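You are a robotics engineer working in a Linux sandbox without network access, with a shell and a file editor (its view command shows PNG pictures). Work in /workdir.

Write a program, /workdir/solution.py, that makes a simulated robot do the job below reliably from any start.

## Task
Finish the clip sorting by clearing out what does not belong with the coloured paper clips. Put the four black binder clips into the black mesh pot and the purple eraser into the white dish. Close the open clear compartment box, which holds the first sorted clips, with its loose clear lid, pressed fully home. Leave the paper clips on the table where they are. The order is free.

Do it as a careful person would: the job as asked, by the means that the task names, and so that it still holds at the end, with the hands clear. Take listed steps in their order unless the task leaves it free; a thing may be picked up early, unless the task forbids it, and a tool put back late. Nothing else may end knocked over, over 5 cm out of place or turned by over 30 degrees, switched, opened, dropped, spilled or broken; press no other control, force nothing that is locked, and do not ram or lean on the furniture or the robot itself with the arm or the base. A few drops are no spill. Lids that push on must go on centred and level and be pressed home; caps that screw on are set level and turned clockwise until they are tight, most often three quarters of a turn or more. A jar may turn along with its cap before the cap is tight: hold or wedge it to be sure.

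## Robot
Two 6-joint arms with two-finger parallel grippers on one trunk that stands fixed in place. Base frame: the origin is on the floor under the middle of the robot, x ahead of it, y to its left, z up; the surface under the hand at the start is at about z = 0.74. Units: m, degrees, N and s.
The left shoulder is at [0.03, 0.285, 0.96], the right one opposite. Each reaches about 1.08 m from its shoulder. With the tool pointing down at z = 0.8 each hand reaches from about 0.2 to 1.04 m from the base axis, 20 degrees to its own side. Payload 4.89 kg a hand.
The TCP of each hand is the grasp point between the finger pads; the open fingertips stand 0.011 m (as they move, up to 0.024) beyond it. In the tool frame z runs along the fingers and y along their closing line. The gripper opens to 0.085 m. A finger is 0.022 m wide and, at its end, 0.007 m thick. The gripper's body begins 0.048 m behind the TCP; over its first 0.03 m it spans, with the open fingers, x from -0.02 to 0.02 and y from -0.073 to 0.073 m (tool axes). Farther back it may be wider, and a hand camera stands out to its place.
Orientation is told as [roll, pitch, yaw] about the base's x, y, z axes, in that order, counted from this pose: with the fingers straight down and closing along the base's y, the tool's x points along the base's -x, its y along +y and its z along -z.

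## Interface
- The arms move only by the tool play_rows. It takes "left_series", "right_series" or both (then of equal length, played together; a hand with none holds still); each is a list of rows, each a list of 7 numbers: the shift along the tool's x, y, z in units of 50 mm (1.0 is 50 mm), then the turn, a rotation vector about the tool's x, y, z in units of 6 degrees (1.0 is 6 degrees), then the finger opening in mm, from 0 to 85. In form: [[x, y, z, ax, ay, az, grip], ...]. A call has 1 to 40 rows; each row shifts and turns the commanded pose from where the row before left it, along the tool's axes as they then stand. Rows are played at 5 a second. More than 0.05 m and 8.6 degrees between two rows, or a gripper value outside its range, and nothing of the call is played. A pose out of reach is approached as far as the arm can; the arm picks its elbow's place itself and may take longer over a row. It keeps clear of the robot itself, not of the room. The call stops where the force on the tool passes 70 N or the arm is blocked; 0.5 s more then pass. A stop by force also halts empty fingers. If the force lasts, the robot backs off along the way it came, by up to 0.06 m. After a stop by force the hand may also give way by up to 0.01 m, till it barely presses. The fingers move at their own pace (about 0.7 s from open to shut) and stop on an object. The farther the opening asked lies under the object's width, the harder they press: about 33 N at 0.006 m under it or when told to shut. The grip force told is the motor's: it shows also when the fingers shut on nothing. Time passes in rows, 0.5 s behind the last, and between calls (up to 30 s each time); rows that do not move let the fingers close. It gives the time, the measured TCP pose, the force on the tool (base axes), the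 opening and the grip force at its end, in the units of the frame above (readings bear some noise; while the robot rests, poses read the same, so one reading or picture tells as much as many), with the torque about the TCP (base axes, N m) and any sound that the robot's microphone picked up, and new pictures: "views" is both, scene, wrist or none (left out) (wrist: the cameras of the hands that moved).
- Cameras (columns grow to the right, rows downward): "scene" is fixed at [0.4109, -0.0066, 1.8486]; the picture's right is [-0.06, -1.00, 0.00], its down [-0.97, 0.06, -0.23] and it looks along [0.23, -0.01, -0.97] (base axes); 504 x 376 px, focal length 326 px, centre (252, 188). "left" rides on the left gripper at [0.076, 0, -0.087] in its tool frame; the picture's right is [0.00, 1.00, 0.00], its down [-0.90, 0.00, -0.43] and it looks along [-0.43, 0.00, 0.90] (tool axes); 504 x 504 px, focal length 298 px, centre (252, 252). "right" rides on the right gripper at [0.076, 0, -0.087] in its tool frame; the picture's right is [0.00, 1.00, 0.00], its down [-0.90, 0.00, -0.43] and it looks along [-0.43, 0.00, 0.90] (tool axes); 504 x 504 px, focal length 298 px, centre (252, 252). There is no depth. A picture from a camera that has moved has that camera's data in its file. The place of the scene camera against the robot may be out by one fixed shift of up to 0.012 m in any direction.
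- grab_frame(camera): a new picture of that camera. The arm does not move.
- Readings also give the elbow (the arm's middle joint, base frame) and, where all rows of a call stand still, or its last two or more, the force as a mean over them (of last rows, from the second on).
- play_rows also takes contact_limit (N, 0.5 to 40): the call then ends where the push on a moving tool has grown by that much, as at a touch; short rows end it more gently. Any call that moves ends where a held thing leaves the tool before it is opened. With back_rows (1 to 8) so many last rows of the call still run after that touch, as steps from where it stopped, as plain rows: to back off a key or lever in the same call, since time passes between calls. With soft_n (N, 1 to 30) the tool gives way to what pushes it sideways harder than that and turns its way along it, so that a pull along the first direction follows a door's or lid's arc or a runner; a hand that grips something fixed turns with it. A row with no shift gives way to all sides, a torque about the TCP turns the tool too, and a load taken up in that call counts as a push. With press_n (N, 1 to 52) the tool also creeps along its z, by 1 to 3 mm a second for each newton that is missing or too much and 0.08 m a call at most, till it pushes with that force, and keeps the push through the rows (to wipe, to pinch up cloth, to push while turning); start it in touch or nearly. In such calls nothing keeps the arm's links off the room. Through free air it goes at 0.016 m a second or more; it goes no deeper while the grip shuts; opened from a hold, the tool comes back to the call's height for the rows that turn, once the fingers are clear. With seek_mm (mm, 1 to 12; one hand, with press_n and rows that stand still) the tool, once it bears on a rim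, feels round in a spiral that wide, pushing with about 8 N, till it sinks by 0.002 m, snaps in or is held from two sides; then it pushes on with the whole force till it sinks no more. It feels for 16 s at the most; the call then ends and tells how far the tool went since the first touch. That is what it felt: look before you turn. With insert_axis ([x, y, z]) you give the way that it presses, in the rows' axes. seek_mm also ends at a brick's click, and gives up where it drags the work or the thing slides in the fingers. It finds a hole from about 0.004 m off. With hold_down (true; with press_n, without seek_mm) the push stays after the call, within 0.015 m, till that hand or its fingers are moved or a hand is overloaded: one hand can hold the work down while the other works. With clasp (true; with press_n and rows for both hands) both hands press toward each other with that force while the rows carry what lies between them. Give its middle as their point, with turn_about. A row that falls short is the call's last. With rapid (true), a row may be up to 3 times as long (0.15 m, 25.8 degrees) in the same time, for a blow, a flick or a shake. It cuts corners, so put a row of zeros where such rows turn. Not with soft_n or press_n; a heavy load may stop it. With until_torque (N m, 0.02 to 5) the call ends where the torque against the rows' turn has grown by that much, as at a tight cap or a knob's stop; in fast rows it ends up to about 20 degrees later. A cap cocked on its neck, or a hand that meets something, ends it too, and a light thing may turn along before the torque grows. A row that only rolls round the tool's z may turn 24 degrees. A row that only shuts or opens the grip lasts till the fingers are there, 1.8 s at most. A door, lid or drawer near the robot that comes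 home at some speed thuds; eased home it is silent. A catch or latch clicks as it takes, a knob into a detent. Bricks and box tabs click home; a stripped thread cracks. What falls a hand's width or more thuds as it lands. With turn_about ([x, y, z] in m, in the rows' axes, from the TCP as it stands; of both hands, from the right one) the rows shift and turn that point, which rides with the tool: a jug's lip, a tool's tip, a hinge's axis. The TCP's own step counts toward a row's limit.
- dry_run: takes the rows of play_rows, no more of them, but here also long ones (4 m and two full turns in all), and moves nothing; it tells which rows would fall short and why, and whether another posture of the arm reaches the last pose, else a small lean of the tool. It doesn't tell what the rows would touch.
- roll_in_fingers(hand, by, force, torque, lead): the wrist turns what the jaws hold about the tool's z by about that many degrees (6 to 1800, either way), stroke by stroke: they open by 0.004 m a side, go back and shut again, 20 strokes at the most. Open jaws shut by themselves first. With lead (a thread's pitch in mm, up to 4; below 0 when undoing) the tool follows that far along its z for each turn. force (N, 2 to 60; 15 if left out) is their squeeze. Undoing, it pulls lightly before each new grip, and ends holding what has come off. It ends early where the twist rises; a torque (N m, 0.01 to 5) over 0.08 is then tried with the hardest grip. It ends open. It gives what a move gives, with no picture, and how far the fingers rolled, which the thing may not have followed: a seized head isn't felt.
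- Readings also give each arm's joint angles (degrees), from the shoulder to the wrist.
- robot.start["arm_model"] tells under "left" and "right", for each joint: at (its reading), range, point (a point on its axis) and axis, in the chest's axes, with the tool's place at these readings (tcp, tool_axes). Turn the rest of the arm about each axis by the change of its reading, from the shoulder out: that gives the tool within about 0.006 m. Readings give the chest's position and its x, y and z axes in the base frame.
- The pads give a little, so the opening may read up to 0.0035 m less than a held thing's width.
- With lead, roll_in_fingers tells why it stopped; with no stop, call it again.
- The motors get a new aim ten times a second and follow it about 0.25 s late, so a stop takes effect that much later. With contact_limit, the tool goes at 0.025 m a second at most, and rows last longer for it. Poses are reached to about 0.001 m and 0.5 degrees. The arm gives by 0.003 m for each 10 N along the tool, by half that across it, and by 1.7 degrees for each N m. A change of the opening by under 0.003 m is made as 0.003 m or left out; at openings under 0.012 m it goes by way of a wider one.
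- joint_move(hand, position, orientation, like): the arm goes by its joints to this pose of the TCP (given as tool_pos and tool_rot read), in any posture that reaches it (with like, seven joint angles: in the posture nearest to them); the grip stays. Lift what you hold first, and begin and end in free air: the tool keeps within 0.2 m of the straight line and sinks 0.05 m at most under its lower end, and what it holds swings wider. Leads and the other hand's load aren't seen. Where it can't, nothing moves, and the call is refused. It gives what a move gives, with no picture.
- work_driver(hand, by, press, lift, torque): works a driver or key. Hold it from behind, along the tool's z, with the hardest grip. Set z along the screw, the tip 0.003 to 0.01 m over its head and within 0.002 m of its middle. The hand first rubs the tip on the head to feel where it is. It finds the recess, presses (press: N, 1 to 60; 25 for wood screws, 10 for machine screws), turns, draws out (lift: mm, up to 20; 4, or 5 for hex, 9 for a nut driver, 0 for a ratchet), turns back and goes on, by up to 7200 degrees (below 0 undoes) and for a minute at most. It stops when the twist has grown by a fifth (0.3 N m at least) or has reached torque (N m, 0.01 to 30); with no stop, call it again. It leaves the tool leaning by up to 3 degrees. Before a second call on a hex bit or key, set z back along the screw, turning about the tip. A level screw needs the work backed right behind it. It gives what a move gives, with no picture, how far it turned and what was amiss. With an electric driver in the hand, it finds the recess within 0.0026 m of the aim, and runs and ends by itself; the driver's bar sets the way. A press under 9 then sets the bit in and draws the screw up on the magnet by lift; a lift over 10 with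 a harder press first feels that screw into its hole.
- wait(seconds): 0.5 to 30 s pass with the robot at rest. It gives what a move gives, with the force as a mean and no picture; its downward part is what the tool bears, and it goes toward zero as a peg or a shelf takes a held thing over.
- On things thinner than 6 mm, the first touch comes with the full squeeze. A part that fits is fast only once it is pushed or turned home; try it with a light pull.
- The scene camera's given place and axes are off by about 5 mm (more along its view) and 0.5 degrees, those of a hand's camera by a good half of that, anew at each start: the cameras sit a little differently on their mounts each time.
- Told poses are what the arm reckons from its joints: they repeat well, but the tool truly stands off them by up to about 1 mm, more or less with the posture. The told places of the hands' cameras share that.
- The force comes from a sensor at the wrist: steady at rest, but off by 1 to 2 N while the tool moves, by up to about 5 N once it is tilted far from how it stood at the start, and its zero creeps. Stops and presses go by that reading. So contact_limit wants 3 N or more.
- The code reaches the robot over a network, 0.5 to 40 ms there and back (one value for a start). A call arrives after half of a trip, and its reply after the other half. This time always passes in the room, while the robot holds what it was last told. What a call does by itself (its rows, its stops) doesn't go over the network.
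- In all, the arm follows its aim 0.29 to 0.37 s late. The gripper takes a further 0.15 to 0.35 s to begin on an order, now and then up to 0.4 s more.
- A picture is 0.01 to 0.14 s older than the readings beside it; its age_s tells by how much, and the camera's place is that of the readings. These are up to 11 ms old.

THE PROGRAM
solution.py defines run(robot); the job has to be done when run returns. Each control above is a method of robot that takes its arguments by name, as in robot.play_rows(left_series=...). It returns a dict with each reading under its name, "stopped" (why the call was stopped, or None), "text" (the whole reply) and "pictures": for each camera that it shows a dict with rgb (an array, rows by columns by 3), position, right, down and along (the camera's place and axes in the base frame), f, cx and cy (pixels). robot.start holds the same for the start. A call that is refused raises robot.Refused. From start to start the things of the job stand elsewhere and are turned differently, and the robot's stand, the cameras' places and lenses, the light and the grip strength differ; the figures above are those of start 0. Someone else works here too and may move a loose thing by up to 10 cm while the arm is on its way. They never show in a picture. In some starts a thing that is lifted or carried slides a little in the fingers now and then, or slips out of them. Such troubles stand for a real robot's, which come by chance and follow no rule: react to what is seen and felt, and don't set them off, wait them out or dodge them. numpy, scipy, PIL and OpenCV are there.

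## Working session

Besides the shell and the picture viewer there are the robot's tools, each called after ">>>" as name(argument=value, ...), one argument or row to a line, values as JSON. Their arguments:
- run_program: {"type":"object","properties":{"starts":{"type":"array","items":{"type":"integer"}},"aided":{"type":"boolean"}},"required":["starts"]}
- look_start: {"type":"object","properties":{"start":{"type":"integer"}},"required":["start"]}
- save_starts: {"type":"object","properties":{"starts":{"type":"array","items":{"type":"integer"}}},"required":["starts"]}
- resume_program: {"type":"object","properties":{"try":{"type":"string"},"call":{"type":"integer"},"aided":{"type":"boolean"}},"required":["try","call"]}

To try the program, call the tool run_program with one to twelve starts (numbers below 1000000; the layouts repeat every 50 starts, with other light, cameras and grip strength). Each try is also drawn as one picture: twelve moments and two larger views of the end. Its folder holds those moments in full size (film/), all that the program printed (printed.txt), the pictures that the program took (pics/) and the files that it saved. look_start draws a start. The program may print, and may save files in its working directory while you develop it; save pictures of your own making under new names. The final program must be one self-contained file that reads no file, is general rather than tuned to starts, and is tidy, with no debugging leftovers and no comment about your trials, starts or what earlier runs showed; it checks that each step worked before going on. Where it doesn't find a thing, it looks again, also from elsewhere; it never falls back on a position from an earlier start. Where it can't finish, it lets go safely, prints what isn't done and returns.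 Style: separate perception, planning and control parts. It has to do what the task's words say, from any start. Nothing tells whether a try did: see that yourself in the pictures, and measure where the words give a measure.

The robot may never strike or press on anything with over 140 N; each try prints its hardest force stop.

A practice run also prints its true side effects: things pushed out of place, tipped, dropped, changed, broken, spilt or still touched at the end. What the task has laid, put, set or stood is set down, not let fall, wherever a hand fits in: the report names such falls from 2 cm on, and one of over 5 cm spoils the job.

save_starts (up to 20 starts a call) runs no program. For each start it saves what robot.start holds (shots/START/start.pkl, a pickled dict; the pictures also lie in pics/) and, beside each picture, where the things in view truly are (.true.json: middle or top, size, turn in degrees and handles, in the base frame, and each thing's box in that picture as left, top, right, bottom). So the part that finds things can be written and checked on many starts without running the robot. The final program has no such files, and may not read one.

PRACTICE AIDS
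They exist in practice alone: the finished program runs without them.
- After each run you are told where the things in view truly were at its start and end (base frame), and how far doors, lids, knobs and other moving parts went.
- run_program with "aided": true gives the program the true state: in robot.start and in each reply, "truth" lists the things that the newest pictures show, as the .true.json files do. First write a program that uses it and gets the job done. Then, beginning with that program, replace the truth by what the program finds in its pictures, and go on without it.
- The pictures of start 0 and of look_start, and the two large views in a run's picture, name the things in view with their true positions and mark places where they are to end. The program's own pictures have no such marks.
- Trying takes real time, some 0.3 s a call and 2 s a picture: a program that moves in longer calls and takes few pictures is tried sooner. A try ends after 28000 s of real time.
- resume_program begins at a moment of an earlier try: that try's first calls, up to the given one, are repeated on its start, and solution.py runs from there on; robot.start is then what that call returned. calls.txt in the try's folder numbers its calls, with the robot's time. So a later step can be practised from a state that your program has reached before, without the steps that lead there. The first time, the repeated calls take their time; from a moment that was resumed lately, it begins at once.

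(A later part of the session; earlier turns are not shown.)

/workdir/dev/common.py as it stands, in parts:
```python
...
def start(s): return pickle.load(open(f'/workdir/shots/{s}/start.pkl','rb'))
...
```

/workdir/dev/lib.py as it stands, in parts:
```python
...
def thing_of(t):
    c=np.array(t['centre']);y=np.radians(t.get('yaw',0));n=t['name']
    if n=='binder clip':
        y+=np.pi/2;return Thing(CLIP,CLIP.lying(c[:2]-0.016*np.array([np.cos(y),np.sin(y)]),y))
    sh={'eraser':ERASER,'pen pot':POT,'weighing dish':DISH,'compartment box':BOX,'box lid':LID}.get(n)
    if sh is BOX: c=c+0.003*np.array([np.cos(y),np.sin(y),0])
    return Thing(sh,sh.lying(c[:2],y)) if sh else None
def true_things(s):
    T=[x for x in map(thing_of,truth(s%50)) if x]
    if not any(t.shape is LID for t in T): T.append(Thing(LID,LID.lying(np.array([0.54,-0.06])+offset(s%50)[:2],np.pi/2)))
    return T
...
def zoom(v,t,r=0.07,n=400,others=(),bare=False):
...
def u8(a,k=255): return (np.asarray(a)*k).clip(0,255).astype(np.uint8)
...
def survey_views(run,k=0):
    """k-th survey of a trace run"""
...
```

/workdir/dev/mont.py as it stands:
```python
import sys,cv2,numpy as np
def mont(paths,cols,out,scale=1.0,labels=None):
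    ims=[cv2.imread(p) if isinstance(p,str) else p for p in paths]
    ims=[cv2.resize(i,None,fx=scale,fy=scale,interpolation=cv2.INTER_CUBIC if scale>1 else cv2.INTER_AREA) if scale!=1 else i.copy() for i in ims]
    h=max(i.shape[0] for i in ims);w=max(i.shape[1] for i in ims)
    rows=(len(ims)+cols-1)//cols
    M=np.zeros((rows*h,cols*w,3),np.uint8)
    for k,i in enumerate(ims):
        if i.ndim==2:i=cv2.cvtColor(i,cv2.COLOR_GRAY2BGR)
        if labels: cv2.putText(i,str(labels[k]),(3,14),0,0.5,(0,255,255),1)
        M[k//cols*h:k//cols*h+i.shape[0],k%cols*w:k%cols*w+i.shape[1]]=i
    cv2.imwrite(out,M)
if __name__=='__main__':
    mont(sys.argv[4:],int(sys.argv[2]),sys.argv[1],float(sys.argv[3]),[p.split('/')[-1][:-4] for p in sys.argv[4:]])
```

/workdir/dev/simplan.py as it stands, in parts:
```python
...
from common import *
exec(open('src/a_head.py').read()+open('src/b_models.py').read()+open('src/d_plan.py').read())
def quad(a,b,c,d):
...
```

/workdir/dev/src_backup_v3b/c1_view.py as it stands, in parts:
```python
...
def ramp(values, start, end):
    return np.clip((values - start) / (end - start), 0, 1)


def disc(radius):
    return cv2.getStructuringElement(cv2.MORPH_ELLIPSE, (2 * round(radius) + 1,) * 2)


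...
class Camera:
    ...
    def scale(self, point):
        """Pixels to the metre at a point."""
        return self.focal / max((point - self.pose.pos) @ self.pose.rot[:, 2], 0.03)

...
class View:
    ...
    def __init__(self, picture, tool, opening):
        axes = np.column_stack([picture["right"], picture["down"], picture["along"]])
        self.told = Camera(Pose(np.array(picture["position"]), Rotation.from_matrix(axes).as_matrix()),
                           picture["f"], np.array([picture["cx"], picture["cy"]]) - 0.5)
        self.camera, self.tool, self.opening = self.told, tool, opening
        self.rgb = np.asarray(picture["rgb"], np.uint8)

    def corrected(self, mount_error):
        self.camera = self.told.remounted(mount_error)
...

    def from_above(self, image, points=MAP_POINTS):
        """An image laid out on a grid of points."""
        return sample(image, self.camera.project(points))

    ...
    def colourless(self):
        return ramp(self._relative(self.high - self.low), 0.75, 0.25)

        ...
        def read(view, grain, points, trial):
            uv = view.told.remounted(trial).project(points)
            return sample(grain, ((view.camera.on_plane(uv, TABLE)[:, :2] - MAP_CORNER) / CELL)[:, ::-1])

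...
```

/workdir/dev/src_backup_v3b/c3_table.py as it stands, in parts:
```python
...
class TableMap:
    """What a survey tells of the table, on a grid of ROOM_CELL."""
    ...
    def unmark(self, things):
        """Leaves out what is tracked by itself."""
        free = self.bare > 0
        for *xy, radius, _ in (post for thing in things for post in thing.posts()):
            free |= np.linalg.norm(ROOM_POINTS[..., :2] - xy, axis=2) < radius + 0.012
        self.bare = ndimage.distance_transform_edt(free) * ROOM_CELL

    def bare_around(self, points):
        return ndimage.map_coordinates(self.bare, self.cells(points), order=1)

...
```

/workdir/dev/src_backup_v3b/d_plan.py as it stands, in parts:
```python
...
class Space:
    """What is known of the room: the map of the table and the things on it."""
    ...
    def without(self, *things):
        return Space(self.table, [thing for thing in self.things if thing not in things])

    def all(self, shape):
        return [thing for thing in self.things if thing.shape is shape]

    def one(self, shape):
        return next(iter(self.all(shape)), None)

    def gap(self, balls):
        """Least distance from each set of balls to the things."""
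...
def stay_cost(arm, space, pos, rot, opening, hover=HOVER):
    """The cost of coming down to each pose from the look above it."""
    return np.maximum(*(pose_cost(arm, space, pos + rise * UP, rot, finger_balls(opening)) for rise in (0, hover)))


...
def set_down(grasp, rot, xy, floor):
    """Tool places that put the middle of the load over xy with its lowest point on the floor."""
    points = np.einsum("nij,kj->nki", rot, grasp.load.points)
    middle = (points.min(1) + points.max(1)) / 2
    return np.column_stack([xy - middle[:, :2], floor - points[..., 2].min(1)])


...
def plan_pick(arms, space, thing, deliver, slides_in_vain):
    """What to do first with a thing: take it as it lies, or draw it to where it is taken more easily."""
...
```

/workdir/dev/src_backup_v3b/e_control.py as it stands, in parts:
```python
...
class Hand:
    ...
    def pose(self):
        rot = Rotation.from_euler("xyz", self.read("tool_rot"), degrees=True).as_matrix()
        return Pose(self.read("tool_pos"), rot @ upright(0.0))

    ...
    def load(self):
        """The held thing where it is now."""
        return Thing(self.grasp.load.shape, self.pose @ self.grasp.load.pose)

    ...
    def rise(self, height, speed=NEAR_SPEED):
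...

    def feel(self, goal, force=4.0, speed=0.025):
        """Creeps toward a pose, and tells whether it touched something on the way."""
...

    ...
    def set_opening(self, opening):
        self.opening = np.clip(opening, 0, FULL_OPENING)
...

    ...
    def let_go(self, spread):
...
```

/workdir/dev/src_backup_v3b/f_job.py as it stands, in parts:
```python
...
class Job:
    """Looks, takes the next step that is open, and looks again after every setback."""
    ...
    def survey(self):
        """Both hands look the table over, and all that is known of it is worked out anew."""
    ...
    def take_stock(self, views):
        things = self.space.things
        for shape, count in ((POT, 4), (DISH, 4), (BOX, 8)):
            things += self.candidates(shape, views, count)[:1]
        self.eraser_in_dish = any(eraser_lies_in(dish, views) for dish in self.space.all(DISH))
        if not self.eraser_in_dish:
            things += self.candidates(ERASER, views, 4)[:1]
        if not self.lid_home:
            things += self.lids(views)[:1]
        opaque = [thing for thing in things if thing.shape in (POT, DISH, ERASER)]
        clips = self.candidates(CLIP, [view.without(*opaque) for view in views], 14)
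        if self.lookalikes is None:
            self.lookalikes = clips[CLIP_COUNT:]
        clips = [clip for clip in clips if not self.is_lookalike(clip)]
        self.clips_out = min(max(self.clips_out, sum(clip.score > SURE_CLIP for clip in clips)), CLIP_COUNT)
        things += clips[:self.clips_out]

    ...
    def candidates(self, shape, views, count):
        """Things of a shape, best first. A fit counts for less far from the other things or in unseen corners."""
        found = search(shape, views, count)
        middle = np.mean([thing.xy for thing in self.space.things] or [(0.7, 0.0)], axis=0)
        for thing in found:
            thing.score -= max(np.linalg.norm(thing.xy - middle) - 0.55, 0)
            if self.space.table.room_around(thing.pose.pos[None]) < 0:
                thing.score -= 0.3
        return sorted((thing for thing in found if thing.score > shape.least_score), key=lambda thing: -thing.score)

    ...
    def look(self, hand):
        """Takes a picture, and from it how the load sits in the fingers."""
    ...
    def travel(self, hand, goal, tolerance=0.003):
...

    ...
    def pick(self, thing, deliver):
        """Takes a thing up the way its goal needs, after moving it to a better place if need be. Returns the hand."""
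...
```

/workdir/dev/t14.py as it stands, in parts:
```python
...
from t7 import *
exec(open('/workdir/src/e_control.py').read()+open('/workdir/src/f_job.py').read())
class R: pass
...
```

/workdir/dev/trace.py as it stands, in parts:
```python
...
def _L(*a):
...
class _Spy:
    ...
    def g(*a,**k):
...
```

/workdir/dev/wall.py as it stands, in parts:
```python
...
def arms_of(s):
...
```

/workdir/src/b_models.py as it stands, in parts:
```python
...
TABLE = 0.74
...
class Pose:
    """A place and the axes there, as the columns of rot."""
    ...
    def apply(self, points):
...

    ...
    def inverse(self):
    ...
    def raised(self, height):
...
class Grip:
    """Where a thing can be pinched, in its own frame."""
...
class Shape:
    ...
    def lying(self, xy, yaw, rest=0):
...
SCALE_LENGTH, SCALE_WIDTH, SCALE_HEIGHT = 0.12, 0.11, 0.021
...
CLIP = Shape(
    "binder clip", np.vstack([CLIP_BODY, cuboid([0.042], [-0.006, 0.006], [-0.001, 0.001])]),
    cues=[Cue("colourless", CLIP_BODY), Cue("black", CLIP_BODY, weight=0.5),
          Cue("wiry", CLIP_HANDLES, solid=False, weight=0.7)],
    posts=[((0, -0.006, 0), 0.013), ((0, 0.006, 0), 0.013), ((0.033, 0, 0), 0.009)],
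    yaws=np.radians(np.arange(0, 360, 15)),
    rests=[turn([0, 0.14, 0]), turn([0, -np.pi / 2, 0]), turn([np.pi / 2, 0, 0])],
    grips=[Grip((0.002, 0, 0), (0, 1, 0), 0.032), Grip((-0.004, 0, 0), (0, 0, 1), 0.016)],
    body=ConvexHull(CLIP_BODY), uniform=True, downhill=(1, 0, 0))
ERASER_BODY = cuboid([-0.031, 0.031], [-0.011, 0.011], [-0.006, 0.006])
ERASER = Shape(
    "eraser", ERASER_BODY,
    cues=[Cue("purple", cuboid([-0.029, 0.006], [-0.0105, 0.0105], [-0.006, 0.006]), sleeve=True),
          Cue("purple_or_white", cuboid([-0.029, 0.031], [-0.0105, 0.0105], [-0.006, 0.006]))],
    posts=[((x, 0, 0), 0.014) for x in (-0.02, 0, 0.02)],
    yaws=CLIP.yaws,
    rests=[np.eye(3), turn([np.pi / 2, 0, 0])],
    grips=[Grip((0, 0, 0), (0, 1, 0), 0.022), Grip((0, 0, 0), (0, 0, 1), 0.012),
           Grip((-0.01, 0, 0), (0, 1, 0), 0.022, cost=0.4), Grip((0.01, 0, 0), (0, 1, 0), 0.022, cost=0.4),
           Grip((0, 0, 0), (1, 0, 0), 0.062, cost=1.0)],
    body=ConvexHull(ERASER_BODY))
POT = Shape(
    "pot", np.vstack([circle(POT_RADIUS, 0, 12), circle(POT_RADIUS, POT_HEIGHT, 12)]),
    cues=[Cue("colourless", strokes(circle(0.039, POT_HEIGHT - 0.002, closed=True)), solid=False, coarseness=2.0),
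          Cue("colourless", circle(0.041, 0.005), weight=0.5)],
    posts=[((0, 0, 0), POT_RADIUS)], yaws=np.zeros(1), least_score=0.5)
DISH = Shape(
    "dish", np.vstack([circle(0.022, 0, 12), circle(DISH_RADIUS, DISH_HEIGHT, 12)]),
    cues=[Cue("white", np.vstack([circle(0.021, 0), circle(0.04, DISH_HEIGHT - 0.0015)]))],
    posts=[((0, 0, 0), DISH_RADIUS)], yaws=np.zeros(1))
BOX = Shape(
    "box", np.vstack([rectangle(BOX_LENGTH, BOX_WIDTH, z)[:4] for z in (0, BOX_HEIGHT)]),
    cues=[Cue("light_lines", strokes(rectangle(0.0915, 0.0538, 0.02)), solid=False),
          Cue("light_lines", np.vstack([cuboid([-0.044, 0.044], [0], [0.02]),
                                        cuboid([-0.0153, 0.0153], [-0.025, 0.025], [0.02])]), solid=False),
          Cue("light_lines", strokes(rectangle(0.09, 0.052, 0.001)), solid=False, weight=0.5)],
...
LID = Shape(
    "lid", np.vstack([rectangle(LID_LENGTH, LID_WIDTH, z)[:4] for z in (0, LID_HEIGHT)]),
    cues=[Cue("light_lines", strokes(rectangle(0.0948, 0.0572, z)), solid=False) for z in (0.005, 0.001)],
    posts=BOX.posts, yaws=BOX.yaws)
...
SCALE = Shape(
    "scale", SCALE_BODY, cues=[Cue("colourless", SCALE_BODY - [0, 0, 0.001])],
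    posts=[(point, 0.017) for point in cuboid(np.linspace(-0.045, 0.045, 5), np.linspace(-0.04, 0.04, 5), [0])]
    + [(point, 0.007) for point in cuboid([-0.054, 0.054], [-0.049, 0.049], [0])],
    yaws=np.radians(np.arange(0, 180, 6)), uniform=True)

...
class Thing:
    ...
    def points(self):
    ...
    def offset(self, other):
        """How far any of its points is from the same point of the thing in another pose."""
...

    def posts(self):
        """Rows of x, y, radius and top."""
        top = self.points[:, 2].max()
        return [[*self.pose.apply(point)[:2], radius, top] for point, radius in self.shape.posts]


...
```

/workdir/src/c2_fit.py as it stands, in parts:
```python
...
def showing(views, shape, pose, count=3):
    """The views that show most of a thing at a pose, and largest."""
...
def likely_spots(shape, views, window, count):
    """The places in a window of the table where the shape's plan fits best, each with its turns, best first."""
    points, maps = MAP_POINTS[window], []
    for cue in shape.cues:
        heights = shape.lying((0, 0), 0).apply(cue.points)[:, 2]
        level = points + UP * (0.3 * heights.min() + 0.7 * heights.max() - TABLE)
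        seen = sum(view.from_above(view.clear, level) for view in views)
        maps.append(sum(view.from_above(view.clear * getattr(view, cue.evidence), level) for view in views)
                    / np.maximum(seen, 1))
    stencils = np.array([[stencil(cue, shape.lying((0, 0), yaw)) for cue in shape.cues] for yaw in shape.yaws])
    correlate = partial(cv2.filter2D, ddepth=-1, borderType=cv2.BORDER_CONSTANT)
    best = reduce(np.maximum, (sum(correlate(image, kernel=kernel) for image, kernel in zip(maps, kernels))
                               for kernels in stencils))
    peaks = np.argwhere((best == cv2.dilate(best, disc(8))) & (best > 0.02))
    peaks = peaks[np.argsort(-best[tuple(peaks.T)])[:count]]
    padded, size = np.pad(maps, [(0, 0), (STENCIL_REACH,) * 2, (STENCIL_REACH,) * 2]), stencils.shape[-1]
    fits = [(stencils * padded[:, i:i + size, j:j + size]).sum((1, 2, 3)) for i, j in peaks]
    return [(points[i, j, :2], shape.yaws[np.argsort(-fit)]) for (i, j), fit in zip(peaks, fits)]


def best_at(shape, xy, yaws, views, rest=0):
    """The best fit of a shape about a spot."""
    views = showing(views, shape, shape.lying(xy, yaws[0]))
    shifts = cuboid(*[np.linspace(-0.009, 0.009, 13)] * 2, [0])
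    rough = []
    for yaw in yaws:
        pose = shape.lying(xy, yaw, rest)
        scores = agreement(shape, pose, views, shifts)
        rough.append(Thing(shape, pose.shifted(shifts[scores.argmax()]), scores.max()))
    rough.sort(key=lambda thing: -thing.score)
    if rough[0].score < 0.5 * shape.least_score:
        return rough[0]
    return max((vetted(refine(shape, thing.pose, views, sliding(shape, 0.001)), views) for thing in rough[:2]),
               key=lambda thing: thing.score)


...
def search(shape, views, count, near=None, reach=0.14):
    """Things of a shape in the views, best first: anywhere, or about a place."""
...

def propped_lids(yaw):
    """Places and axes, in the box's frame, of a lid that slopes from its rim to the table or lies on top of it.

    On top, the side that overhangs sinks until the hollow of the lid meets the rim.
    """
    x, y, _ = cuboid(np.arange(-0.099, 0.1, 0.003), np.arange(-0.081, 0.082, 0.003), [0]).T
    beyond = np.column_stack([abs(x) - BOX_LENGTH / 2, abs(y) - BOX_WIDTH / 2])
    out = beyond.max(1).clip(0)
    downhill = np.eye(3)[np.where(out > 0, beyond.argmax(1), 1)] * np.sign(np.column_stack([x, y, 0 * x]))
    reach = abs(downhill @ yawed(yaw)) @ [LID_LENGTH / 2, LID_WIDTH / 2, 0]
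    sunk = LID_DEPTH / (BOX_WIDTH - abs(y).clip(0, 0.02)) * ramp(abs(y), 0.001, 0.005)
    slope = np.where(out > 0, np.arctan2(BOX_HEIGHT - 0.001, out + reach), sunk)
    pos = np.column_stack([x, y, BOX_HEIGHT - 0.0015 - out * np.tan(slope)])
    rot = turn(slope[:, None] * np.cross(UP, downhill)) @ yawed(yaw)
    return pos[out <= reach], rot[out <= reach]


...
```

```bash
cd /workdir; python3 - <<'E'
def sub(f,a,b):
    s=open(f).read();assert s.count(a)==1,(f,a);open(f,'w').write(s.replace(a,b))
sub('src/b_models.py','yaws=np.radians(np.arange(0, 180, 6)), uniform=True)','yaws=np.radians(np.arange(0, 180, 6)), least_score=0.75, uniform=True)')
sub('src/f_job.py','((POT, 4), (DISH, 4), (BOX, 8))','((POT, 4), (DISH, 4), (SCALE, 4), (BOX, 8))')
E
cat > dev/x_scale.py <<'E'

class _End(Exception): pass
_ALL={0:[('c',0.02,-0.025,30,0),('e',0.015,0.03,0,0),('c',-0.075,0.0,0,0.0)],
      1:[('c',-0.04,0.0,90,0),('c',0.03,0.02,200,0),('e',0.0,0.06,90,0.0)],
      2:[('c',0.0,0.0,120,0.03),('c',0.02,0.068,-90,0),('e',-0.07,0.0,0,0.0)]}
def _stage(job,spec):
    job.survey();scale=job.space.one(SCALE);done=[]
    for kind,dx,dy,yaw,extra in spec:
        shape=CLIP if kind=='c' else ERASER
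        thing=min([t for t in job.space.all(shape) if t not in done],key=lambda t:np.linalg.norm(t.xy-[0.65,-0.1]))
        hand=job.pick(thing,into_pot if kind=='c' else into_dish)
        spot=scale.xy+[dx,dy];g=hand.grasp;best=None
        for turn_ in (0,180):
            rot=(shape.lying(spot,np.radians(yaw+turn_)).rot@g.load.pose.rot.T)[None]
            pos=set_down(g,rot,spot,TABLE+SCALE_HEIGHT+0.003+extra)
            if np.isfinite(stay_cost(hand.arm,job.space.without(scale),pos,rot,g.opening)[0]): best=Pose(pos[0],rot[0]);break
        job.travel(hand,best.raised(0.04));hand.feel(best,force=3);hand.let_go(0.012);hand.rise(0.05);hand.set_opening(0.085);hand.look()
        _L('STAGED',kind,dx,dy,yaw+turn_)
    job.survey()
_run2=run
def run(robot):
    job=Job(_Spy(robot))
    k=_PICK(robot)
    try:_stage(job,_ALL[k])
    except Setback as e: print('setback',e)
def _PICK(robot):
    x=[t for t in robot.start['truth'] if t['name']=='pen pot'][0]['centre']
    return int(np.argmin([np.linalg.norm(np.array(x[:2])-p) for p in ((0.541,-0.285),(0.547,-0.17),(0.434,-0.271))]))
E
dev/build.sh "dev/trace.py dev/x_scale.py"
```

```text
1860 solution.py
```

>>> run_program(
  starts=[410,414,418],
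  aided=true,
)

```text
start 410: the program crashed; ended at 181 s after 75 calls; force stops 0; side effects: spare binder clip is still touched; picture: runs/061_start410/film.png
truly, at the start (base frame, m): compartment box middle [0.49, 0.103, 0.75], turned -90.0 degrees; binder clip middle [0.882, -0.069, 0.748], turned 145.0 degrees; pen pot middle [0.541, -0.285, 0.789], turned -130.0 degrees; binder clip middle [0.785, -0.027, 0.748], turned -31.0 degrees; binder clip middle [0.865, 0.248, 0.748], turned -2.0 degrees; binder clip middle [0.699, 0.041, 0.748], turned 34.0 degrees; eraser middle [0.784, 0.269, 0.746], turned 72.0 degrees; weighing dish middle [1.078, -0.227, 0.752], turned 0.0 degrees; box lid middle [0.54, -0.06, 0.743], turned -90.0 degrees; power key middle [0.718, -0.245, 0.757], slid to -0.0 (shut 0.0, open 0.002); tare key middle [0.718, -0.325, 0.757], slid to -0.0 (shut 0.0, open 0.002); paper clip middle [0.477, 0.131, 0.743], turned -90.0 degrees; paper clip middle [0.503, 0.069, 0.743], turned -90.0 degrees; paper clip middle [0.477, 0.069, 0.743], turned -90.0 degrees; counting scale middle [0.76, -0.285, 0.751], turned -90.0 degrees
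truly, at the end (base frame, m): compartment box middle [0.49, 0.103, 0.75], turned -90.0 degrees; binder clip middle [0.882, -0.069, 0.748], turned 145.0 degrees; pen pot middle [0.541, -0.285, 0.789], turned -130.0 degrees; binder clip middle [0.782, -0.305, 0.77], turned -60.0 degrees; binder clip middle [0.865, 0.248, 0.748], turned -2.0 degrees; binder clip middle [0.702, 0.042, 0.793], turned 33.0 degrees; eraser middle [0.776, -0.254, 0.767], turned 0.0 degrees; weighing dish middle [1.078, -0.227, 0.752], turned 0.0 degrees; box lid middle [0.54, -0.06, 0.743], turned -90.0 degrees; power key middle [0.718, -0.245, 0.757], slid to -0.0 (shut 0.0, open 0.002); counting scale middle [0.76, -0.285, 0.751], turned -90.0 degrees; tare key middle [0.718, -0.325, 0.757], slid to -0.0 (shut 0.0, open 0.002); outer white lead middle [0.868, 0.405, 0.743]; inner white lead middle [0.858, 0.427, 0.743]
truly, parts that move: power key slides from 0 (shut) to 2 (open) mm: -0 at the start, -0 to -0 on the way, -0 at the end; tare key slides from 0 (shut) to 2 (open) mm: -0 at the start, -0 to -0 on the way, -0 at the end; blue-edged board turns from 4 (shut) to -50 (open) degrees: 0 at the start, 0 to 0 on the way, 0 at the end
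Traceback (most recent call last):
  File "solution.py", line 1856, in run
    try:_stage(job,_ALL[k])
        ~~~~~~^^^^^^^^^^^^^
  File "solution.py", line 1849, in _stage
    job.travel(hand,best.raised(0.04));hand.feel(best,force=3);hand.let_go(0.012);hand.rise(0.05);hand.set_opening(0.085);hand.look()
                    ^^^^^^^^^^^
AttributeError: 'NoneType' object has no attribute 'raised'

start 414: the program ran to its end; ended at 283 s after 115 calls; force stops 0; side effects: none; picture: runs/061_start414/film.png
truly, at the start (base frame, m): compartment box middle [0.44, 0.153, 0.75], turned -90.0 degrees; binder clip middle [0.825, -0.087, 0.748], turned 0.0 degrees; pen pot middle [0.547, -0.17, 0.789], turned 167.0 degrees; binder clip middle [0.699, 0.022, 0.748], turned -81.0 degrees; binder clip middle [0.762, 0.248, 0.748], turned -84.0 degrees; binder clip middle [0.571, 0.076, 0.748], turned -178.0 degrees; eraser middle [0.772, 0.334, 0.746], turned -2.0 degrees; weighing dish middle [0.944, -0.117, 0.752], turned -151.0 degrees; power key middle [0.668, -0.195, 0.757], slid to -0.0 (shut 0.0, open 0.002); tare key middle [0.668, -0.275, 0.757], slid to -0.0 (shut 0.0, open 0.002); box lid middle [0.49, -0.01, 0.743], turned -90.0 degrees; paper clip middle [0.453, 0.181, 0.743], turned -90.0 degrees; counting scale middle [0.71, -0.235, 0.751], turned -90.0 degrees; paper clip middle [0.427, 0.181, 0.743], turned -90.0 degrees; paper clip middle [0.453, 0.119, 0.743], turned -90.0 degrees
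truly, at the end (base frame, m): compartment box middle [0.44, 0.153, 0.75], turned -90.0 degrees; binder clip middle [0.739, -0.22, 0.77], turned 113.0 degrees; pen pot middle [0.547, -0.17, 0.789], turned 167.0 degrees; binder clip middle [0.672, -0.233, 0.767], turned 0.0 degrees; binder clip middle [0.762, 0.248, 0.748], turned -84.0 degrees; binder clip middle [0.571, 0.076, 0.748], turned -178.0 degrees; eraser middle [0.708, -0.163, 0.758], turned -90.0 degrees; weighing dish middle [0.944, -0.117, 0.752], turned -151.0 degrees; box lid middle [0.49, -0.01, 0.743], turned -90.0 degrees; power key middle [0.668, -0.195, 0.757], slid to -0.0 (shut 0.0, open 0.002); paper clip middle [0.453, 0.119, 0.743], turned -90.0 degrees; paper clip middle [0.427, 0.119, 0.743], turned -90.0 degrees; tare key middle [0.668, -0.275, 0.757], slid to -0.0 (shut 0.0, open 0.002); counting scale middle [0.71, -0.235, 0.751], turned -90.0 degrees; paper clip middle [0.453, 0.181, 0.743], turned -90.0 degrees; paper clip middle [0.427, 0.181, 0.743], turned -90.0 degrees
truly, parts that move: power key slides from 0 (shut) to 2 (open) mm: -0 at the start, -0 to -0 on the way, -0 at the end; tare key slides from 0 (shut) to 2 (open) mm: -0 at the start, -0 to -0 on the way, -0 at the end; blue-edged board turns from 4 (shut) to -50 (open) degrees: 0 at the start, 0 to 0 on the way, 0 at the end

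start 418: the program crashed; ended at 118 s after 47 calls; force stops 0; side effects: binder clip is still touched; picture: runs/061_start418/film.png
truly, at the start (base frame, m): compartment box middle [0.44, 0.103, 0.75], turned -90.0 degrees; binder clip middle [0.825, -0.114, 0.748], turned 105.0 degrees; pen pot middle [0.434, -0.271, 0.789], turned 13.0 degrees; binder clip middle [0.693, -0.039, 0.748], turned 92.0 degrees; binder clip middle [0.797, 0.268, 0.748], turned -53.0 degrees; binder clip middle [0.673, 0.04, 0.748], turned 67.0 degrees; eraser middle [0.67, 0.115, 0.746], turned -84.0 degrees; weighing dish middle [0.994, -0.08, 0.752], turned 111.0 degrees; power key middle [0.668, -0.245, 0.757], slid to -0.0 (shut 0.0, open 0.002); box lid middle [0.49, -0.06, 0.743], turned -90.0 degrees; tare key middle [0.668, -0.325, 0.757], slid to -0.0 (shut 0.0, open 0.002); counting scale middle [0.71, -0.285, 0.751], turned -90.0 degrees; paper clip middle [0.453, 0.131, 0.743], turned -90.0 degrees; paper clip middle [0.453, 0.069, 0.743], turned -90.0 degrees; paper clip middle [0.427, 0.131, 0.743], turned -90.0 degrees; paper clip middle [0.427, 0.069, 0.743], turned -90.0 degrees
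truly, at the end (base frame, m): compartment box middle [0.44, 0.103, 0.75], turned -90.0 degrees; binder clip middle [0.825, -0.114, 0.748], turned 105.0 degrees; pen pot middle [0.434, -0.271, 0.789], turned 13.0 degrees; binder clip middle [0.692, -0.039, 0.793], turned 91.0 degrees; binder clip middle [0.673, 0.04, 0.748], turned 67.0 degrees; eraser middle [0.67, 0.115, 0.746], turned -84.0 degrees; weighing dish middle [0.994, -0.08, 0.752], turned 111.0 degrees; paper clip middle [0.812, 0.05, 0.741], turned -85.0 degrees; power key middle [0.668, -0.245, 0.757], slid to -0.0 (shut 0.0, open 0.002); box lid middle [0.49, -0.06, 0.743], turned -90.0 degrees; counting scale middle [0.71, -0.285, 0.751], turned -90.0 degrees; tare key middle [0.668, -0.325, 0.757], slid to -0.0 (shut 0.0, open 0.002); artificial grass plant middle [1.11, 0.137, 0.82], turned -90.0 degrees
truly, parts that move: power key slides from 0 (shut) to 2 (open) mm: -0 at the start, -0 to -0 on the way, -0 at the end; tare key slides from 0 (shut) to 2 (open) mm: -0 at the start, -0 to -0 on the way, -0 at the end
Traceback (most recent call last):
  File "solution.py", line 1856, in run
    try:_stage(job,_ALL[k])
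        ~~~~~~^^^^^^^^^^^^^
  File "solution.py", line 1849, in _stage
    job.travel(hand,best.raised(0.04));hand.feel(best,force=3);hand.let_go(0.012);hand.rise(0.05);hand.set_opening(0.085);hand.look()
                    ^^^^^^^^^^^
AttributeError: 'NoneType' object has no attribute 'raised'
```

```bash
cd /workdir/dev; cat > t56.py <<'E'
from lib import *
run=sys.argv[1];s=int(run.split('start')[1]);V=survey_views(run,1)
sc=search(SCALE,V,4)[0];print(sc.xy,sc.score)
S=showing(V,SCALE,sc.pose,4)
d='/workdir/runs/'+run
ims=[zoom(v,sc,0.1,400,bare=True) for v in S]
def z(v,a):
    u=copy(v);u.rgb=np.dstack([u8(a)]*3);return zoom(u,sc,0.1,400,bare=True)
dk=[z(v,ramp(v.brightness,0.5,0.25)) for v in S]
wi=[z(v,v.wiry) for v in S]
cv2.imwrite('../view/sc.png',np.vstack([np.hstack(x) for x in (ims,dk,wi)]))
E
python3 t56.py 061_start414; tail -14 ../runs/061_start414/log.txt | cut -c1-200
```

```text
[ 0.71125504 -0.23257438] 0.891776971955999
eraser_lies_in False 0.0s
search eraser [([0.71, -0.16], 0.79), ([0.71, -0.14], 0.65)] 2.8s
search lid [([0.49, -0.01], 0.85)] 3.2s
search binder clip [([0.75, 0.25], 0.93), ([0.57, 0.09], 0.91), ([1.28, 0.05], 0.71)] 12.5s
STOCK 26s 
    pot 0.93 [0.5475, -0.1699, 0.74] [0.0, 0.0, 0.0] 
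    dish 0.99 [0.9446, -0.1163, 0.74] [0.0, 0.0, 0.0] 
    scale 0.89 [0.7112, -0.2326, 0.74] [179.0, 0.0, 0.0] 
    box 0.90 [0.4388, 0.1503, 0.74] [90.0, 0.0, 0.0] 
    eraser 0.79 [0.7075, -0.1638, 0.746] [-93.3, 0.0, 0.0] 
    lid 0.85 [0.489, -0.0099, 0.74] [90.6, 0.0, 0.0] 
    binder clip 0.93 [0.7471, 0.2466, 0.7469] [6.0, 8.0, 0.0] 
    binder clip 0.91 [0.5707, 0.0919, 0.7469] [-88.3, 8.0, 0.0] 
    alike [] in dish False out 4
```

View /workdir/view/sc.png

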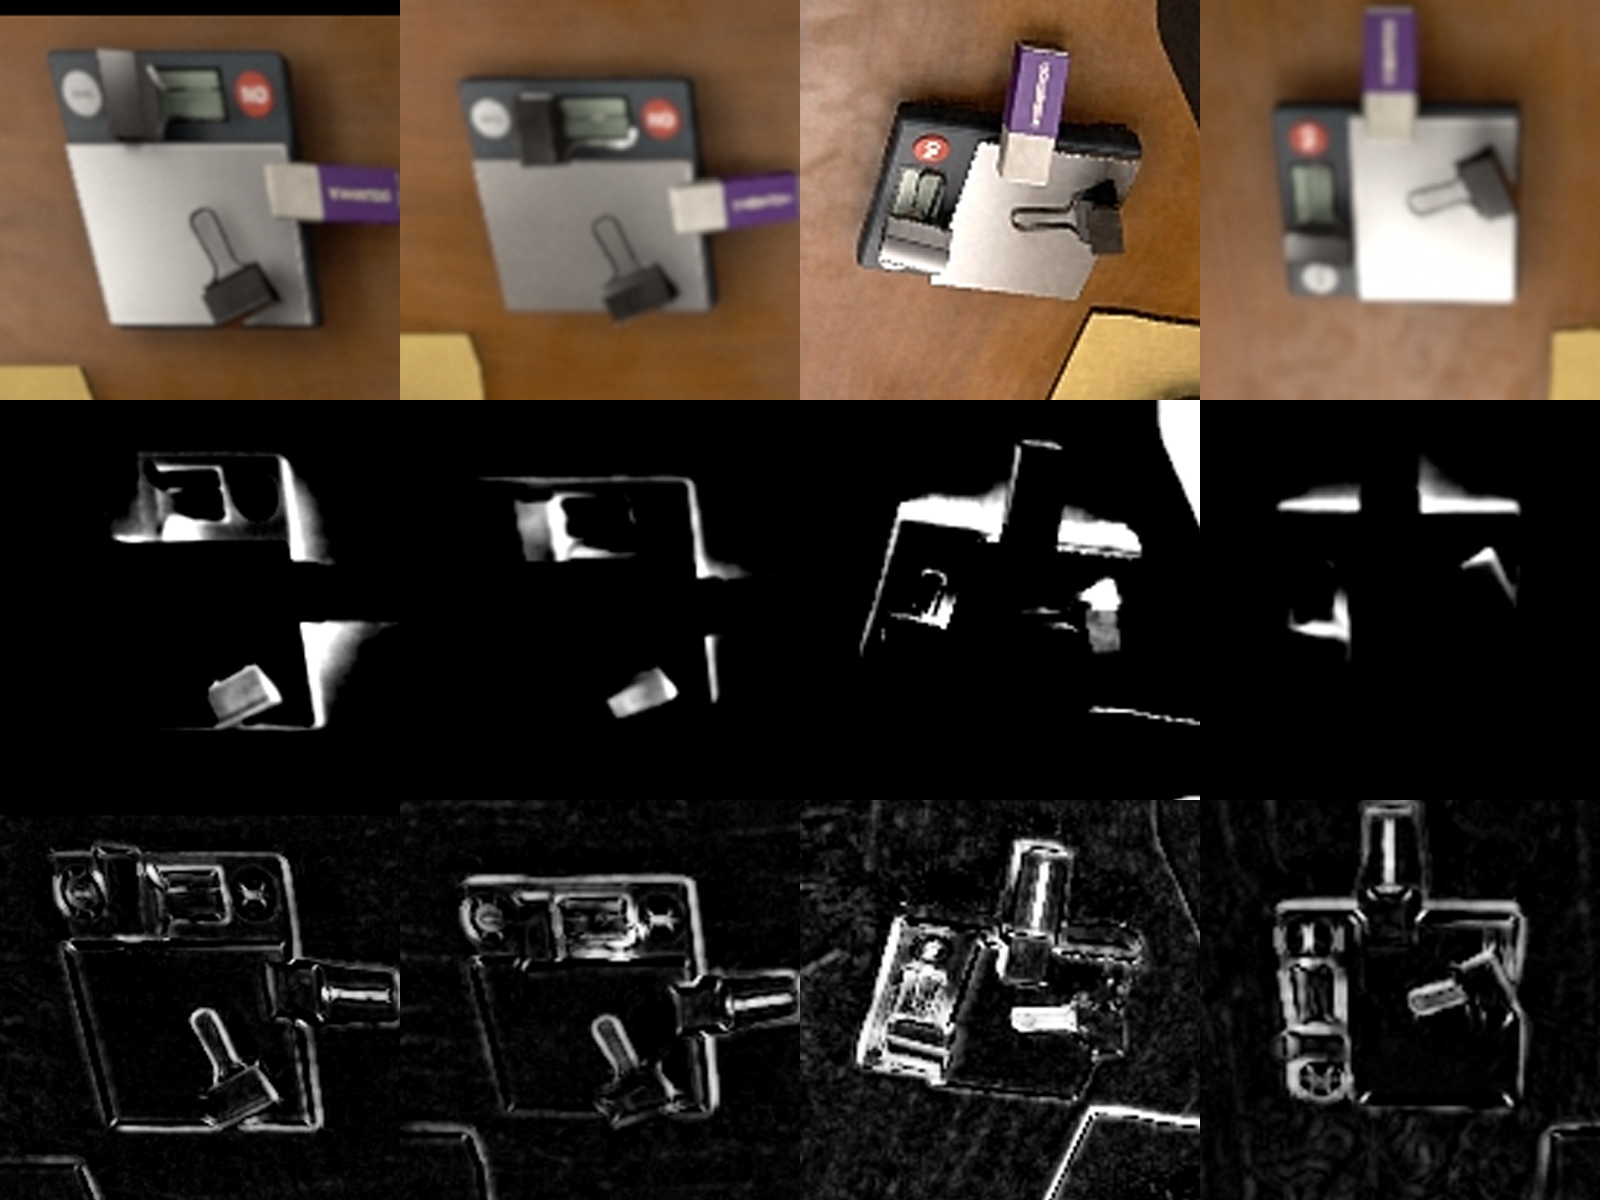

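```bash
cd /workdir; python3 - <<'E'
def sub(f,a,b):
    s=open(f).read();assert s.count(a)==1,(f,a);open(f,'w').write(s.replace(a,b))
sub('src/c1_view.py','''        self.rgb = np.asarray(picture["rgb"], np.uint8)
''','''        self.rgb = np.asarray(picture["rgb"], np.uint8)
        self.level = 0.0        # how high over the table things are looked for
''')
sub('src/c1_view.py','''    def from_above(self, image''','''    def atop(self, thing):
        """The same view, for finding what lies on a grey thing. There, dark has to stand in for colourless."""
        view = copy(self)
        view.level = thing.points[:, 2].max() - TABLE
        ground = cv2.morphologyEx(self.high, cv2.MORPH_CLOSE, disc(0.015 * self.camera.scale(thing.pose.pos)))
        view.colourless = view.black = ramp(self.high / (ground + 5), 0.8, 0.5)
        return view

    def from_above(self, image''')
sub('src/c2_fit.py','''0.7 * heights.max() - TABLE)''','''0.7 * heights.max() - TABLE + views[0].level)''')
sub('src/c2_fit.py','''    views = showing(views, shape, shape.lying(xy, yaws[0]))
''','''    level, views = views[0].level, showing(views, shape, shape.lying(xy, yaws[0]))
''')
sub('src/c2_fit.py','''        pose = shape.lying(xy, yaw, rest)
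''','''        pose = shape.lying(xy, yaw, rest).raised(level)
''')
sub('src/c2_fit.py','''def propped_lids(yaw):''','''def search_atop(shape, views, scale):
    """Things of a shape that lie on the scale."""
    views = [view.atop(scale) for view in showing(views, SCALE, scale.pose, 6)]
    found = search(shape, views, 4, near=scale.xy, reach=0.02) if views else []
    return [thing for thing in found if scale.bears(thing)]


def propped_lids(yaw):''')
sub('src/b_models.py','''    def posts(self):''','''    def bears(self, other):
        """Whether the middle of another thing is over this one."""
        x, y, z = self.pose.inverse().apply(other.pose.pos)
        length, width, height = self.shape.points.max(0)
        return abs(x) < length and abs(y) < width and z > height

    def posts(self):''')
E
cd dev; cat > t57.py <<'E'
from lib import *
def T(f): return (f.pose.pos.round(4).tolist(),Rotation.from_matrix(f.pose.rot).as_euler('ZYX',degrees=True).round().tolist(),round(float(f.score),2))
for a in sys.argv[1:]:
    run,k=a.split(':');V=survey_views(run,int(k));sc=search(SCALE,V,4)[0];t=time.time()
    CLIP.least_score=ERASER.least_score=0.45
    print(a,[T(f) for f in search_atop(CLIP,V,sc)],'E',[T(f) for f in search_atop(ERASER,V,sc)],'%.1fs'%(time.time()-t),flush=True)
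E
python3 t57.py 061_start414:1 060_start416:2 060_start416:3 060_start41{0,1,2,3,4,5,7,8,9}:1 056_start3{05,42,52,55,70,76}:0 2>&1 | grep -v Gimbal
```

```text
061_start414:1 [([0.754, -0.2132, 0.7679], [-157.0, 8.0, 0.0], 0.91)] E [] 6.5s
060_start416:2 [([0.6817, -0.2959, 0.777], [-94.0, 0.0, 90.0], 0.61)] E [] 5.7s
060_start416:3 [([0.6827, -0.3035, 0.77], [-179.0, -90.0, 0.0], 0.61), ([0.6815, -0.3545, 0.777], [92.0, 0.0, 90.0], 0.54)] E [] 6.7s
060_start410:1 [([0.7296, -0.2548, 0.77], [-175.0, -90.0, 0.0], 0.56), ([0.73, -0.304, 0.777], [93.0, 0.0, 90.0], 0.5)] E [] 6.7s
060_start411:1 [([0.7337, -0.2469, 0.777], [-95.0, 0.0, 90.0], 0.6), ([0.7326, -0.303, 0.777], [93.0, 0.0, 90.0], 0.57)] E [] 6.7s
060_start412:1 [([0.5794, -0.2988, 0.777], [-92.0, 0.0, 90.0], 0.56), ([0.5756, -0.3723, 0.7679], [-169.0, 8.0, 0.0], 0.45)] E [] 6.0s
060_start413:1 [([0.7291, -0.2563, 0.77], [-177.0, -90.0, 0.0], 0.62), ([0.7293, -0.3056, 0.777], [92.0, 0.0, 90.0], 0.5)] E [] 4.8s
060_start414:1 [([0.6802, -0.2122, 0.77], [-173.0, -90.0, 0.0], 0.5), ([0.6804, -0.2557, 0.77], [-174.0, -90.0, 0.0], 0.48)] E [] 4.6s
060_start415:1 [([0.7308, -0.2547, 0.77], [-177.0, -90.0, 0.0], 0.57)] E [] 4.8s
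060_start417:1 [([0.6333, -0.2991, 0.77], [171.0, -90.0, 0.0], 0.54), ([0.6291, -0.265, 0.77], [-168.0, -90.0, 0.0], 0.49)] E [] 6.4s
060_start418:1 [([0.6795, -0.3033, 0.77], [-178.0, -90.0, 0.0], 0.47)] E [] 6.6s
060_start419:1 [] E [] 6.1s
056_start305:0 [([0.7303, -0.2959, 0.777], [-94.0, 0.0, 90.0], 0.59), ([0.7305, -0.3487, 0.777], [94.0, 0.0, 90.0], 0.55)] E [] 5.4s
056_start342:0 [([0.7785, -0.2569, 0.777], [95.0, 0.0, 90.0], 0.57), ([0.7802, -0.2052, 0.77], [2.0, -90.0, 0.0], 0.56)] E [] 5.5s
056_start352:0 [([0.777, -0.2104, 0.777], [-92.0, 0.0, 90.0], 0.64), ([0.7795, -0.2563, 0.777], [96.0, 0.0, 90.0], 0.64)] E [] 6.6s
056_start355:0 [([0.7297, -0.2977, 0.777], [-93.0, 0.0, 90.0], 0.59), ([0.7295, -0.3552, 0.777], [93.0, 0.0, 90.0], 0.49)] E [] 5.8s
056_start370:0 [([0.7308, -0.3482, 0.777], [94.0, 0.0, 90.0], 0.63), ([0.7334, -0.3037, 0.77], [-180.0, -90.0, 0.0], 0.58)] E [] 7.0s
056_start376:0 [([0.73, -0.3043, 0.77], [2.0, -90.0, 0.0], 0.58), ([0.7289, -0.3543, 0.777], [92.0, 0.0, 90.0], 0.55)] E [] 6.0s
```

```bash
cd /workdir; python3 - <<'E'
def sub(f,a,b):
    s=open(f).read();assert s.count(a)==1,(f,a);open(f,'w').write(s.replace(a,b))
sub('src/c2_fit.py','''    """Things of a shape that lie on the scale."""''','''    """Things of a shape that lie on the scale. They have to fit well, since its keys and display fit in part."""''')
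sub('src/c2_fit.py','''if scale.bears(thing)]''','''if scale.bears(thing) and thing.score > shape.least_score + 0.1]''')
sub('src/b_models.py','''    grips=[Grip((0.002, 0, 0), (0, 1, 0), 0.032), Grip((-0.004, 0, 0), (0, 0, 1), 0.016)],
''','''    grips=[Grip((0.002, 0, z), (0, 1, 0), 0.032, cost=250 * abs(z)) for z in (0, -0.008, 0.008)]
    + [Grip((-0.004, y, 0), (0, 0, 1), 0.016, cost=100 * abs(y)) for y in (0, -0.012, 0.012)],
''')
sub('src/b_models.py','''    grips=[Grip((0, 0, 0), (0, 1, 0), 0.022), Grip((0, 0, 0), (0, 0, 1), 0.012),
           Grip((-0.01, 0, 0), (0, 1, 0), 0.022, cost=0.4), Grip((0.01, 0, 0), (0, 1, 0), 0.022, cost=0.4),
           Grip((0, 0, 0), (1, 0, 0), 0.062, cost=1.0)],
''','''    grips=[Grip((x, 0, 0), axis, width, cost=40 * abs(x))
           for axis, width in (((0, 1, 0), 0.022), ((0, 0, 1), 0.012)) for x in (0, -0.01, 0.01)]
    + [Grip((0, 0, 0), (1, 0, 0), 0.062, cost=1.0)],
''')
sub('src/f_job.py','''        opaque = [thing for thing in things if thing.shape in (POT, DISH, ERASER)]''','''        opaque = [thing for thing in things if thing.shape in (POT, DISH, SCALE, ERASER)]''')
sub('src/f_job.py','''        found = search(shape, views, count)
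        middle''','''        found = search(shape, views, count)
        if shape in (CLIP, ERASER):
            found += [thing for scale in self.space.all(SCALE) for thing in search_atop(shape, views, scale)]
        middle''')
E
grep -n "def sighting" -A8 src/f_job.py; cat dev/clear.py
```

```text
95:    def sighting(self, hand, thing):
96-        """The thing as a new picture shows it, or None."""
97-        view = self.look(hand)
98-        others = [other for other in self.space.without(thing).things if other.shape in (CLIP, ERASER, POT)]
99-        return find_again(thing, [view], others + ([hand.load] if hand.grasp else []))
100-
101-    def confirm(self, hand, thing):
102-        """Looks at a thing from close by, and from higher up if need be. Tells whether it is where it was."""
103-        seen = self.sighting(hand, thing)
import sys,pickle,glob,time
import lib
from wall import *
src=open('/workdir/src/d_plan.py').read()
OLD="+ shortfall(room, 0.045, 0.018) + shortfall(room, 0.015, 0.006))"
variant=sys.argv[1]
if variant!='now':
    assert OLD in src
    src=src.replace(OLD,"+ "+variant+")")
exec(src)
def gap_on(arm,keys,off,opening):
    pos,rot=map(np.concatenate,zip(*(between(arm,a,b,np.linspace(0,1,12)) for a,b in zip(keys,keys[1:]))))
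    return wall_gaps(arm,pos,rot,off,opening).min()
def simulate(f,rng=None):
    s=int(f.split('start')[1][:-4]); off=offset(s%50)
    room,bare,_=pickle.load(open(f,'rb')); tm=TableMap(room,bare)
    things=true_things(s); tm.unmark(things)
    arms=arms_of(s); sp=Space(tm,things)
    at={a:parked(a.side) for a in arms}
    out=[];worst=1;relays=slides=fails=0
    def go(arm,goal,opening,grasp=None):
        keys=[at[arm]]+plan_path(arm,sp,at[arm],goal,opening,grasp); at[arm]=goal
        return gap_on(arm,keys,off,opening)
    def dip(arm,goal,opening): return gap_on(arm,[at[arm],goal],off,opening)
    for shape,target,deliver in((CLIP,POT,into_pot),(ERASER,DISH,into_dish)):
        for thing in sorted(sp.all(shape),key=sp.one(target).distance):
            txt='';g=1
            for _ in range(5):
                plan=plan_pick(arms,sp,thing,deliver,0)
                if plan.grasp is None: txt+='NONE';fails+=1;break
                gr=plan.grasp;arm=gr.arm
                for o in arms:
                    if o is not arm and at[o].pos[2]<1.15: g=min(g,go(o,parked(o.side),FULL_OPENING))
                g=min(g,go(arm,gr.pose.raised(HOVER),FULL_OPENING),dip(arm,gr.pose,gr.opening))
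                txt+=('L' if arm.side>0 else 'R')+'%.0f'%plan.cost
                if plan.slide is not None:
                    g=min(g,gap_on(arm,[gr.pose,gr.pose.shifted(plan.slide)],off,0.0)); at[arm]=at[arm].shifted(plan.slide)
                    thing.pose=thing.pose.shifted(plan.slide);txt+='~';slides+=1;continue
                sp.things.remove(thing)
                goal=(deliver(sp,gr) if plan.relay_spot is None else onto_table(sp,gr,plan.relay_spot))[0]
                g=min(g,go(arm,goal.raised(HOVER),gr.width,gr),dip(arm,goal,gr.opening))
                if plan.relay_spot is None: break
                thing=Thing(shape,shape.settled(goal@gr.load.pose));sp.things.append(thing);txt+='>';relays+=1
            out.append(txt+(' W%.0f'%(g*1000) if g<0.04 else ''));worst=min(worst,g)
    return worst,relays,slides,fails,' | '.join(out)
res=[]
for f in sorted(glob.glob('/workdir/dev/maps/*.pkl')):
    r=simulate(f);res.append(r[:4]);print(f.split('/')[-1][:-4],'%.0f'%(r[0]*1000),r[4],flush=True)
res=np.array(res);print('SUM gaps',(np.sort(res[:,0])[:12]*1000).round(),'relays,slides,fails',res[:,1:].sum(0))
```

```bash
cd /workdir; python3 - <<'E'
def sub(f,a,b):
    s=open(f).read();assert s.count(a)==1,(f,a);open(f,'w').write(s.replace(a,b))
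f='src/f_job.py'
sub(f,'''        opaque = [thing for thing in things if thing.shape in (POT, DISH, SCALE, ERASER)]''','''        opaque = [thing for thing in things if thing.shape in (POT, DISH, ERASER)]''')
sub(f,'''        found = search(shape, views, count)
        if shape in (CLIP, ERASER):
            found += [thing for scale in self.space.all(SCALE) for thing in search_atop(shape, views, scale)]
''','''        scales = self.space.all(SCALE) if shape in (CLIP, ERASER) else []
        found = search(shape, [view.without(*scales) for view in views] if shape is CLIP else views, count)
        found += [thing for scale in scales for thing in search_atop(shape, views, scale)]
''')
sub(f,'''        view = self.look(hand)
        others = [other for other in self.space.without(thing).things if other.shape in (CLIP, ERASER, POT)]
''','''        view = self.look(hand)
        for scale in self.space.all(SCALE):
            if scale.bears(thing):
                view = view.atop(scale)
            elif thing.shape is CLIP:
                view = view.without(scale)
        others = [other for other in self.space.without(thing).things if other.shape in (CLIP, ERASER, POT)]
''')
sub('dev/lib.py','''    return T
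''','''    T.append(Thing(SCALE,SCALE.lying(np.array([0.76,-0.285])+offset(s%50)[:2],0)))
    return T
''')
E
cd dev; cat > t58.py <<'E'
from wall import *
import pickle,collections
rng=np.random.default_rng(int(sys.argv[1]));N=int(sys.argv[2]);target=sys.argv[3]
fs=sorted(glob.glob('/workdir/dev/maps/*.pkl'));res=collections.Counter()
for it in range(N):
    f=fs[rng.integers(len(fs))];s=int(f.split('start')[1][:-4])
    room,bare,_=pickle.load(open(f,'rb'));tm=TableMap(room,bare)
    things=[t for t in true_things(s) if t.shape not in (CLIP,ERASER,LID)];tm.unmark(true_things(s))
    sp=Space(tm,things);arms=arms_of(s)
    ob=sp.one({'scale':SCALE,'pot':POT,'box':BOX,'dish':DISH}[target])
    shape,rest=[(CLIP,0),(CLIP,0),(CLIP,1),(CLIP,1),(CLIP,2),(ERASER,0),(ERASER,1)][rng.integers(7)]
    a=rng.uniform(0,2*np.pi);yaw=rng.choice([rng.uniform(0,2*np.pi),rng.integers(4)*np.pi/2]);hull=ConvexHull(ob.points[:,:2])
    for r in np.arange(0.03,0.16,0.001):
        t=Thing(shape,shape.lying(ob.xy+r*np.array([np.cos(a),np.sin(a)]),yaw,rest))
        P=t.points;P=np.vstack([P]+[(P[:,None]*w+P[None]*(1-w)).reshape(-1,3) for w in (0.5,0.25)])
        if ((P[:,:2]@hull.equations[:,:2].T+hull.equations[:,2]).max(1)>0).all(): break
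    if Space(tm,[o for o in things if o is not ob]).gap(np.pad(t.points,((0,0),(0,1)))[None])[0]<0 or (target!='scale' and tm.bare_around(t.pose.pos[None])[0]<=0): continue
    sp.things.append(t);t0=time.time()
    p=plan_pick(arms,sp,t,into_pot if shape is CLIP else into_dish,0)
    kind='none' if p.grasp is None else 'slide' if p.slide is not None else 'relay' if p.relay_spot is not None else 'direct'
    res[shape.name,rest,kind]+=1
    if kind=='none' or p.cost>8: print(s,shape.name,rest,((t.xy-ob.xy)*1000).round(),round(np.degrees(yaw)),kind,'%.1f'%p.cost,'%.1fs'%(time.time()-t0),flush=True)
for k in sorted(res): print(k,res[k])
E
timeout 550 python3 t58.py 0 120 scale
```

```text
39 binder clip 1 [ 68. -43.] 180 direct 9.9 0.5s
203 binder clip 1 [ -3. -70.] 64 direct 8.7 0.5s
45 binder clip 0 [-13. -82.] 32 slide 15.1 1.8s
167 binder clip 1 [-72.  41.] 195 none inf 0.6s
48 binder clip 0 [ 77. -34.] 90 slide 10.4 1.0s
43 binder clip 0 [28. 75.] 340 slide 71.9 2.2s
45 binder clip 0 [ 78. -32.] 34 slide 69.1 1.2s
('binder clip', 0, 'direct') 12
('binder clip', 0, 'slide') 15
('binder clip', 1, 'direct') 35
('binder clip', 1, 'none') 1
('binder clip', 2, 'direct') 16
('eraser', 0, 'direct') 15
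('eraser', 0, 'slide') 3
('eraser', 1, 'direct') 10
('eraser', 1, 'slide') 8
```

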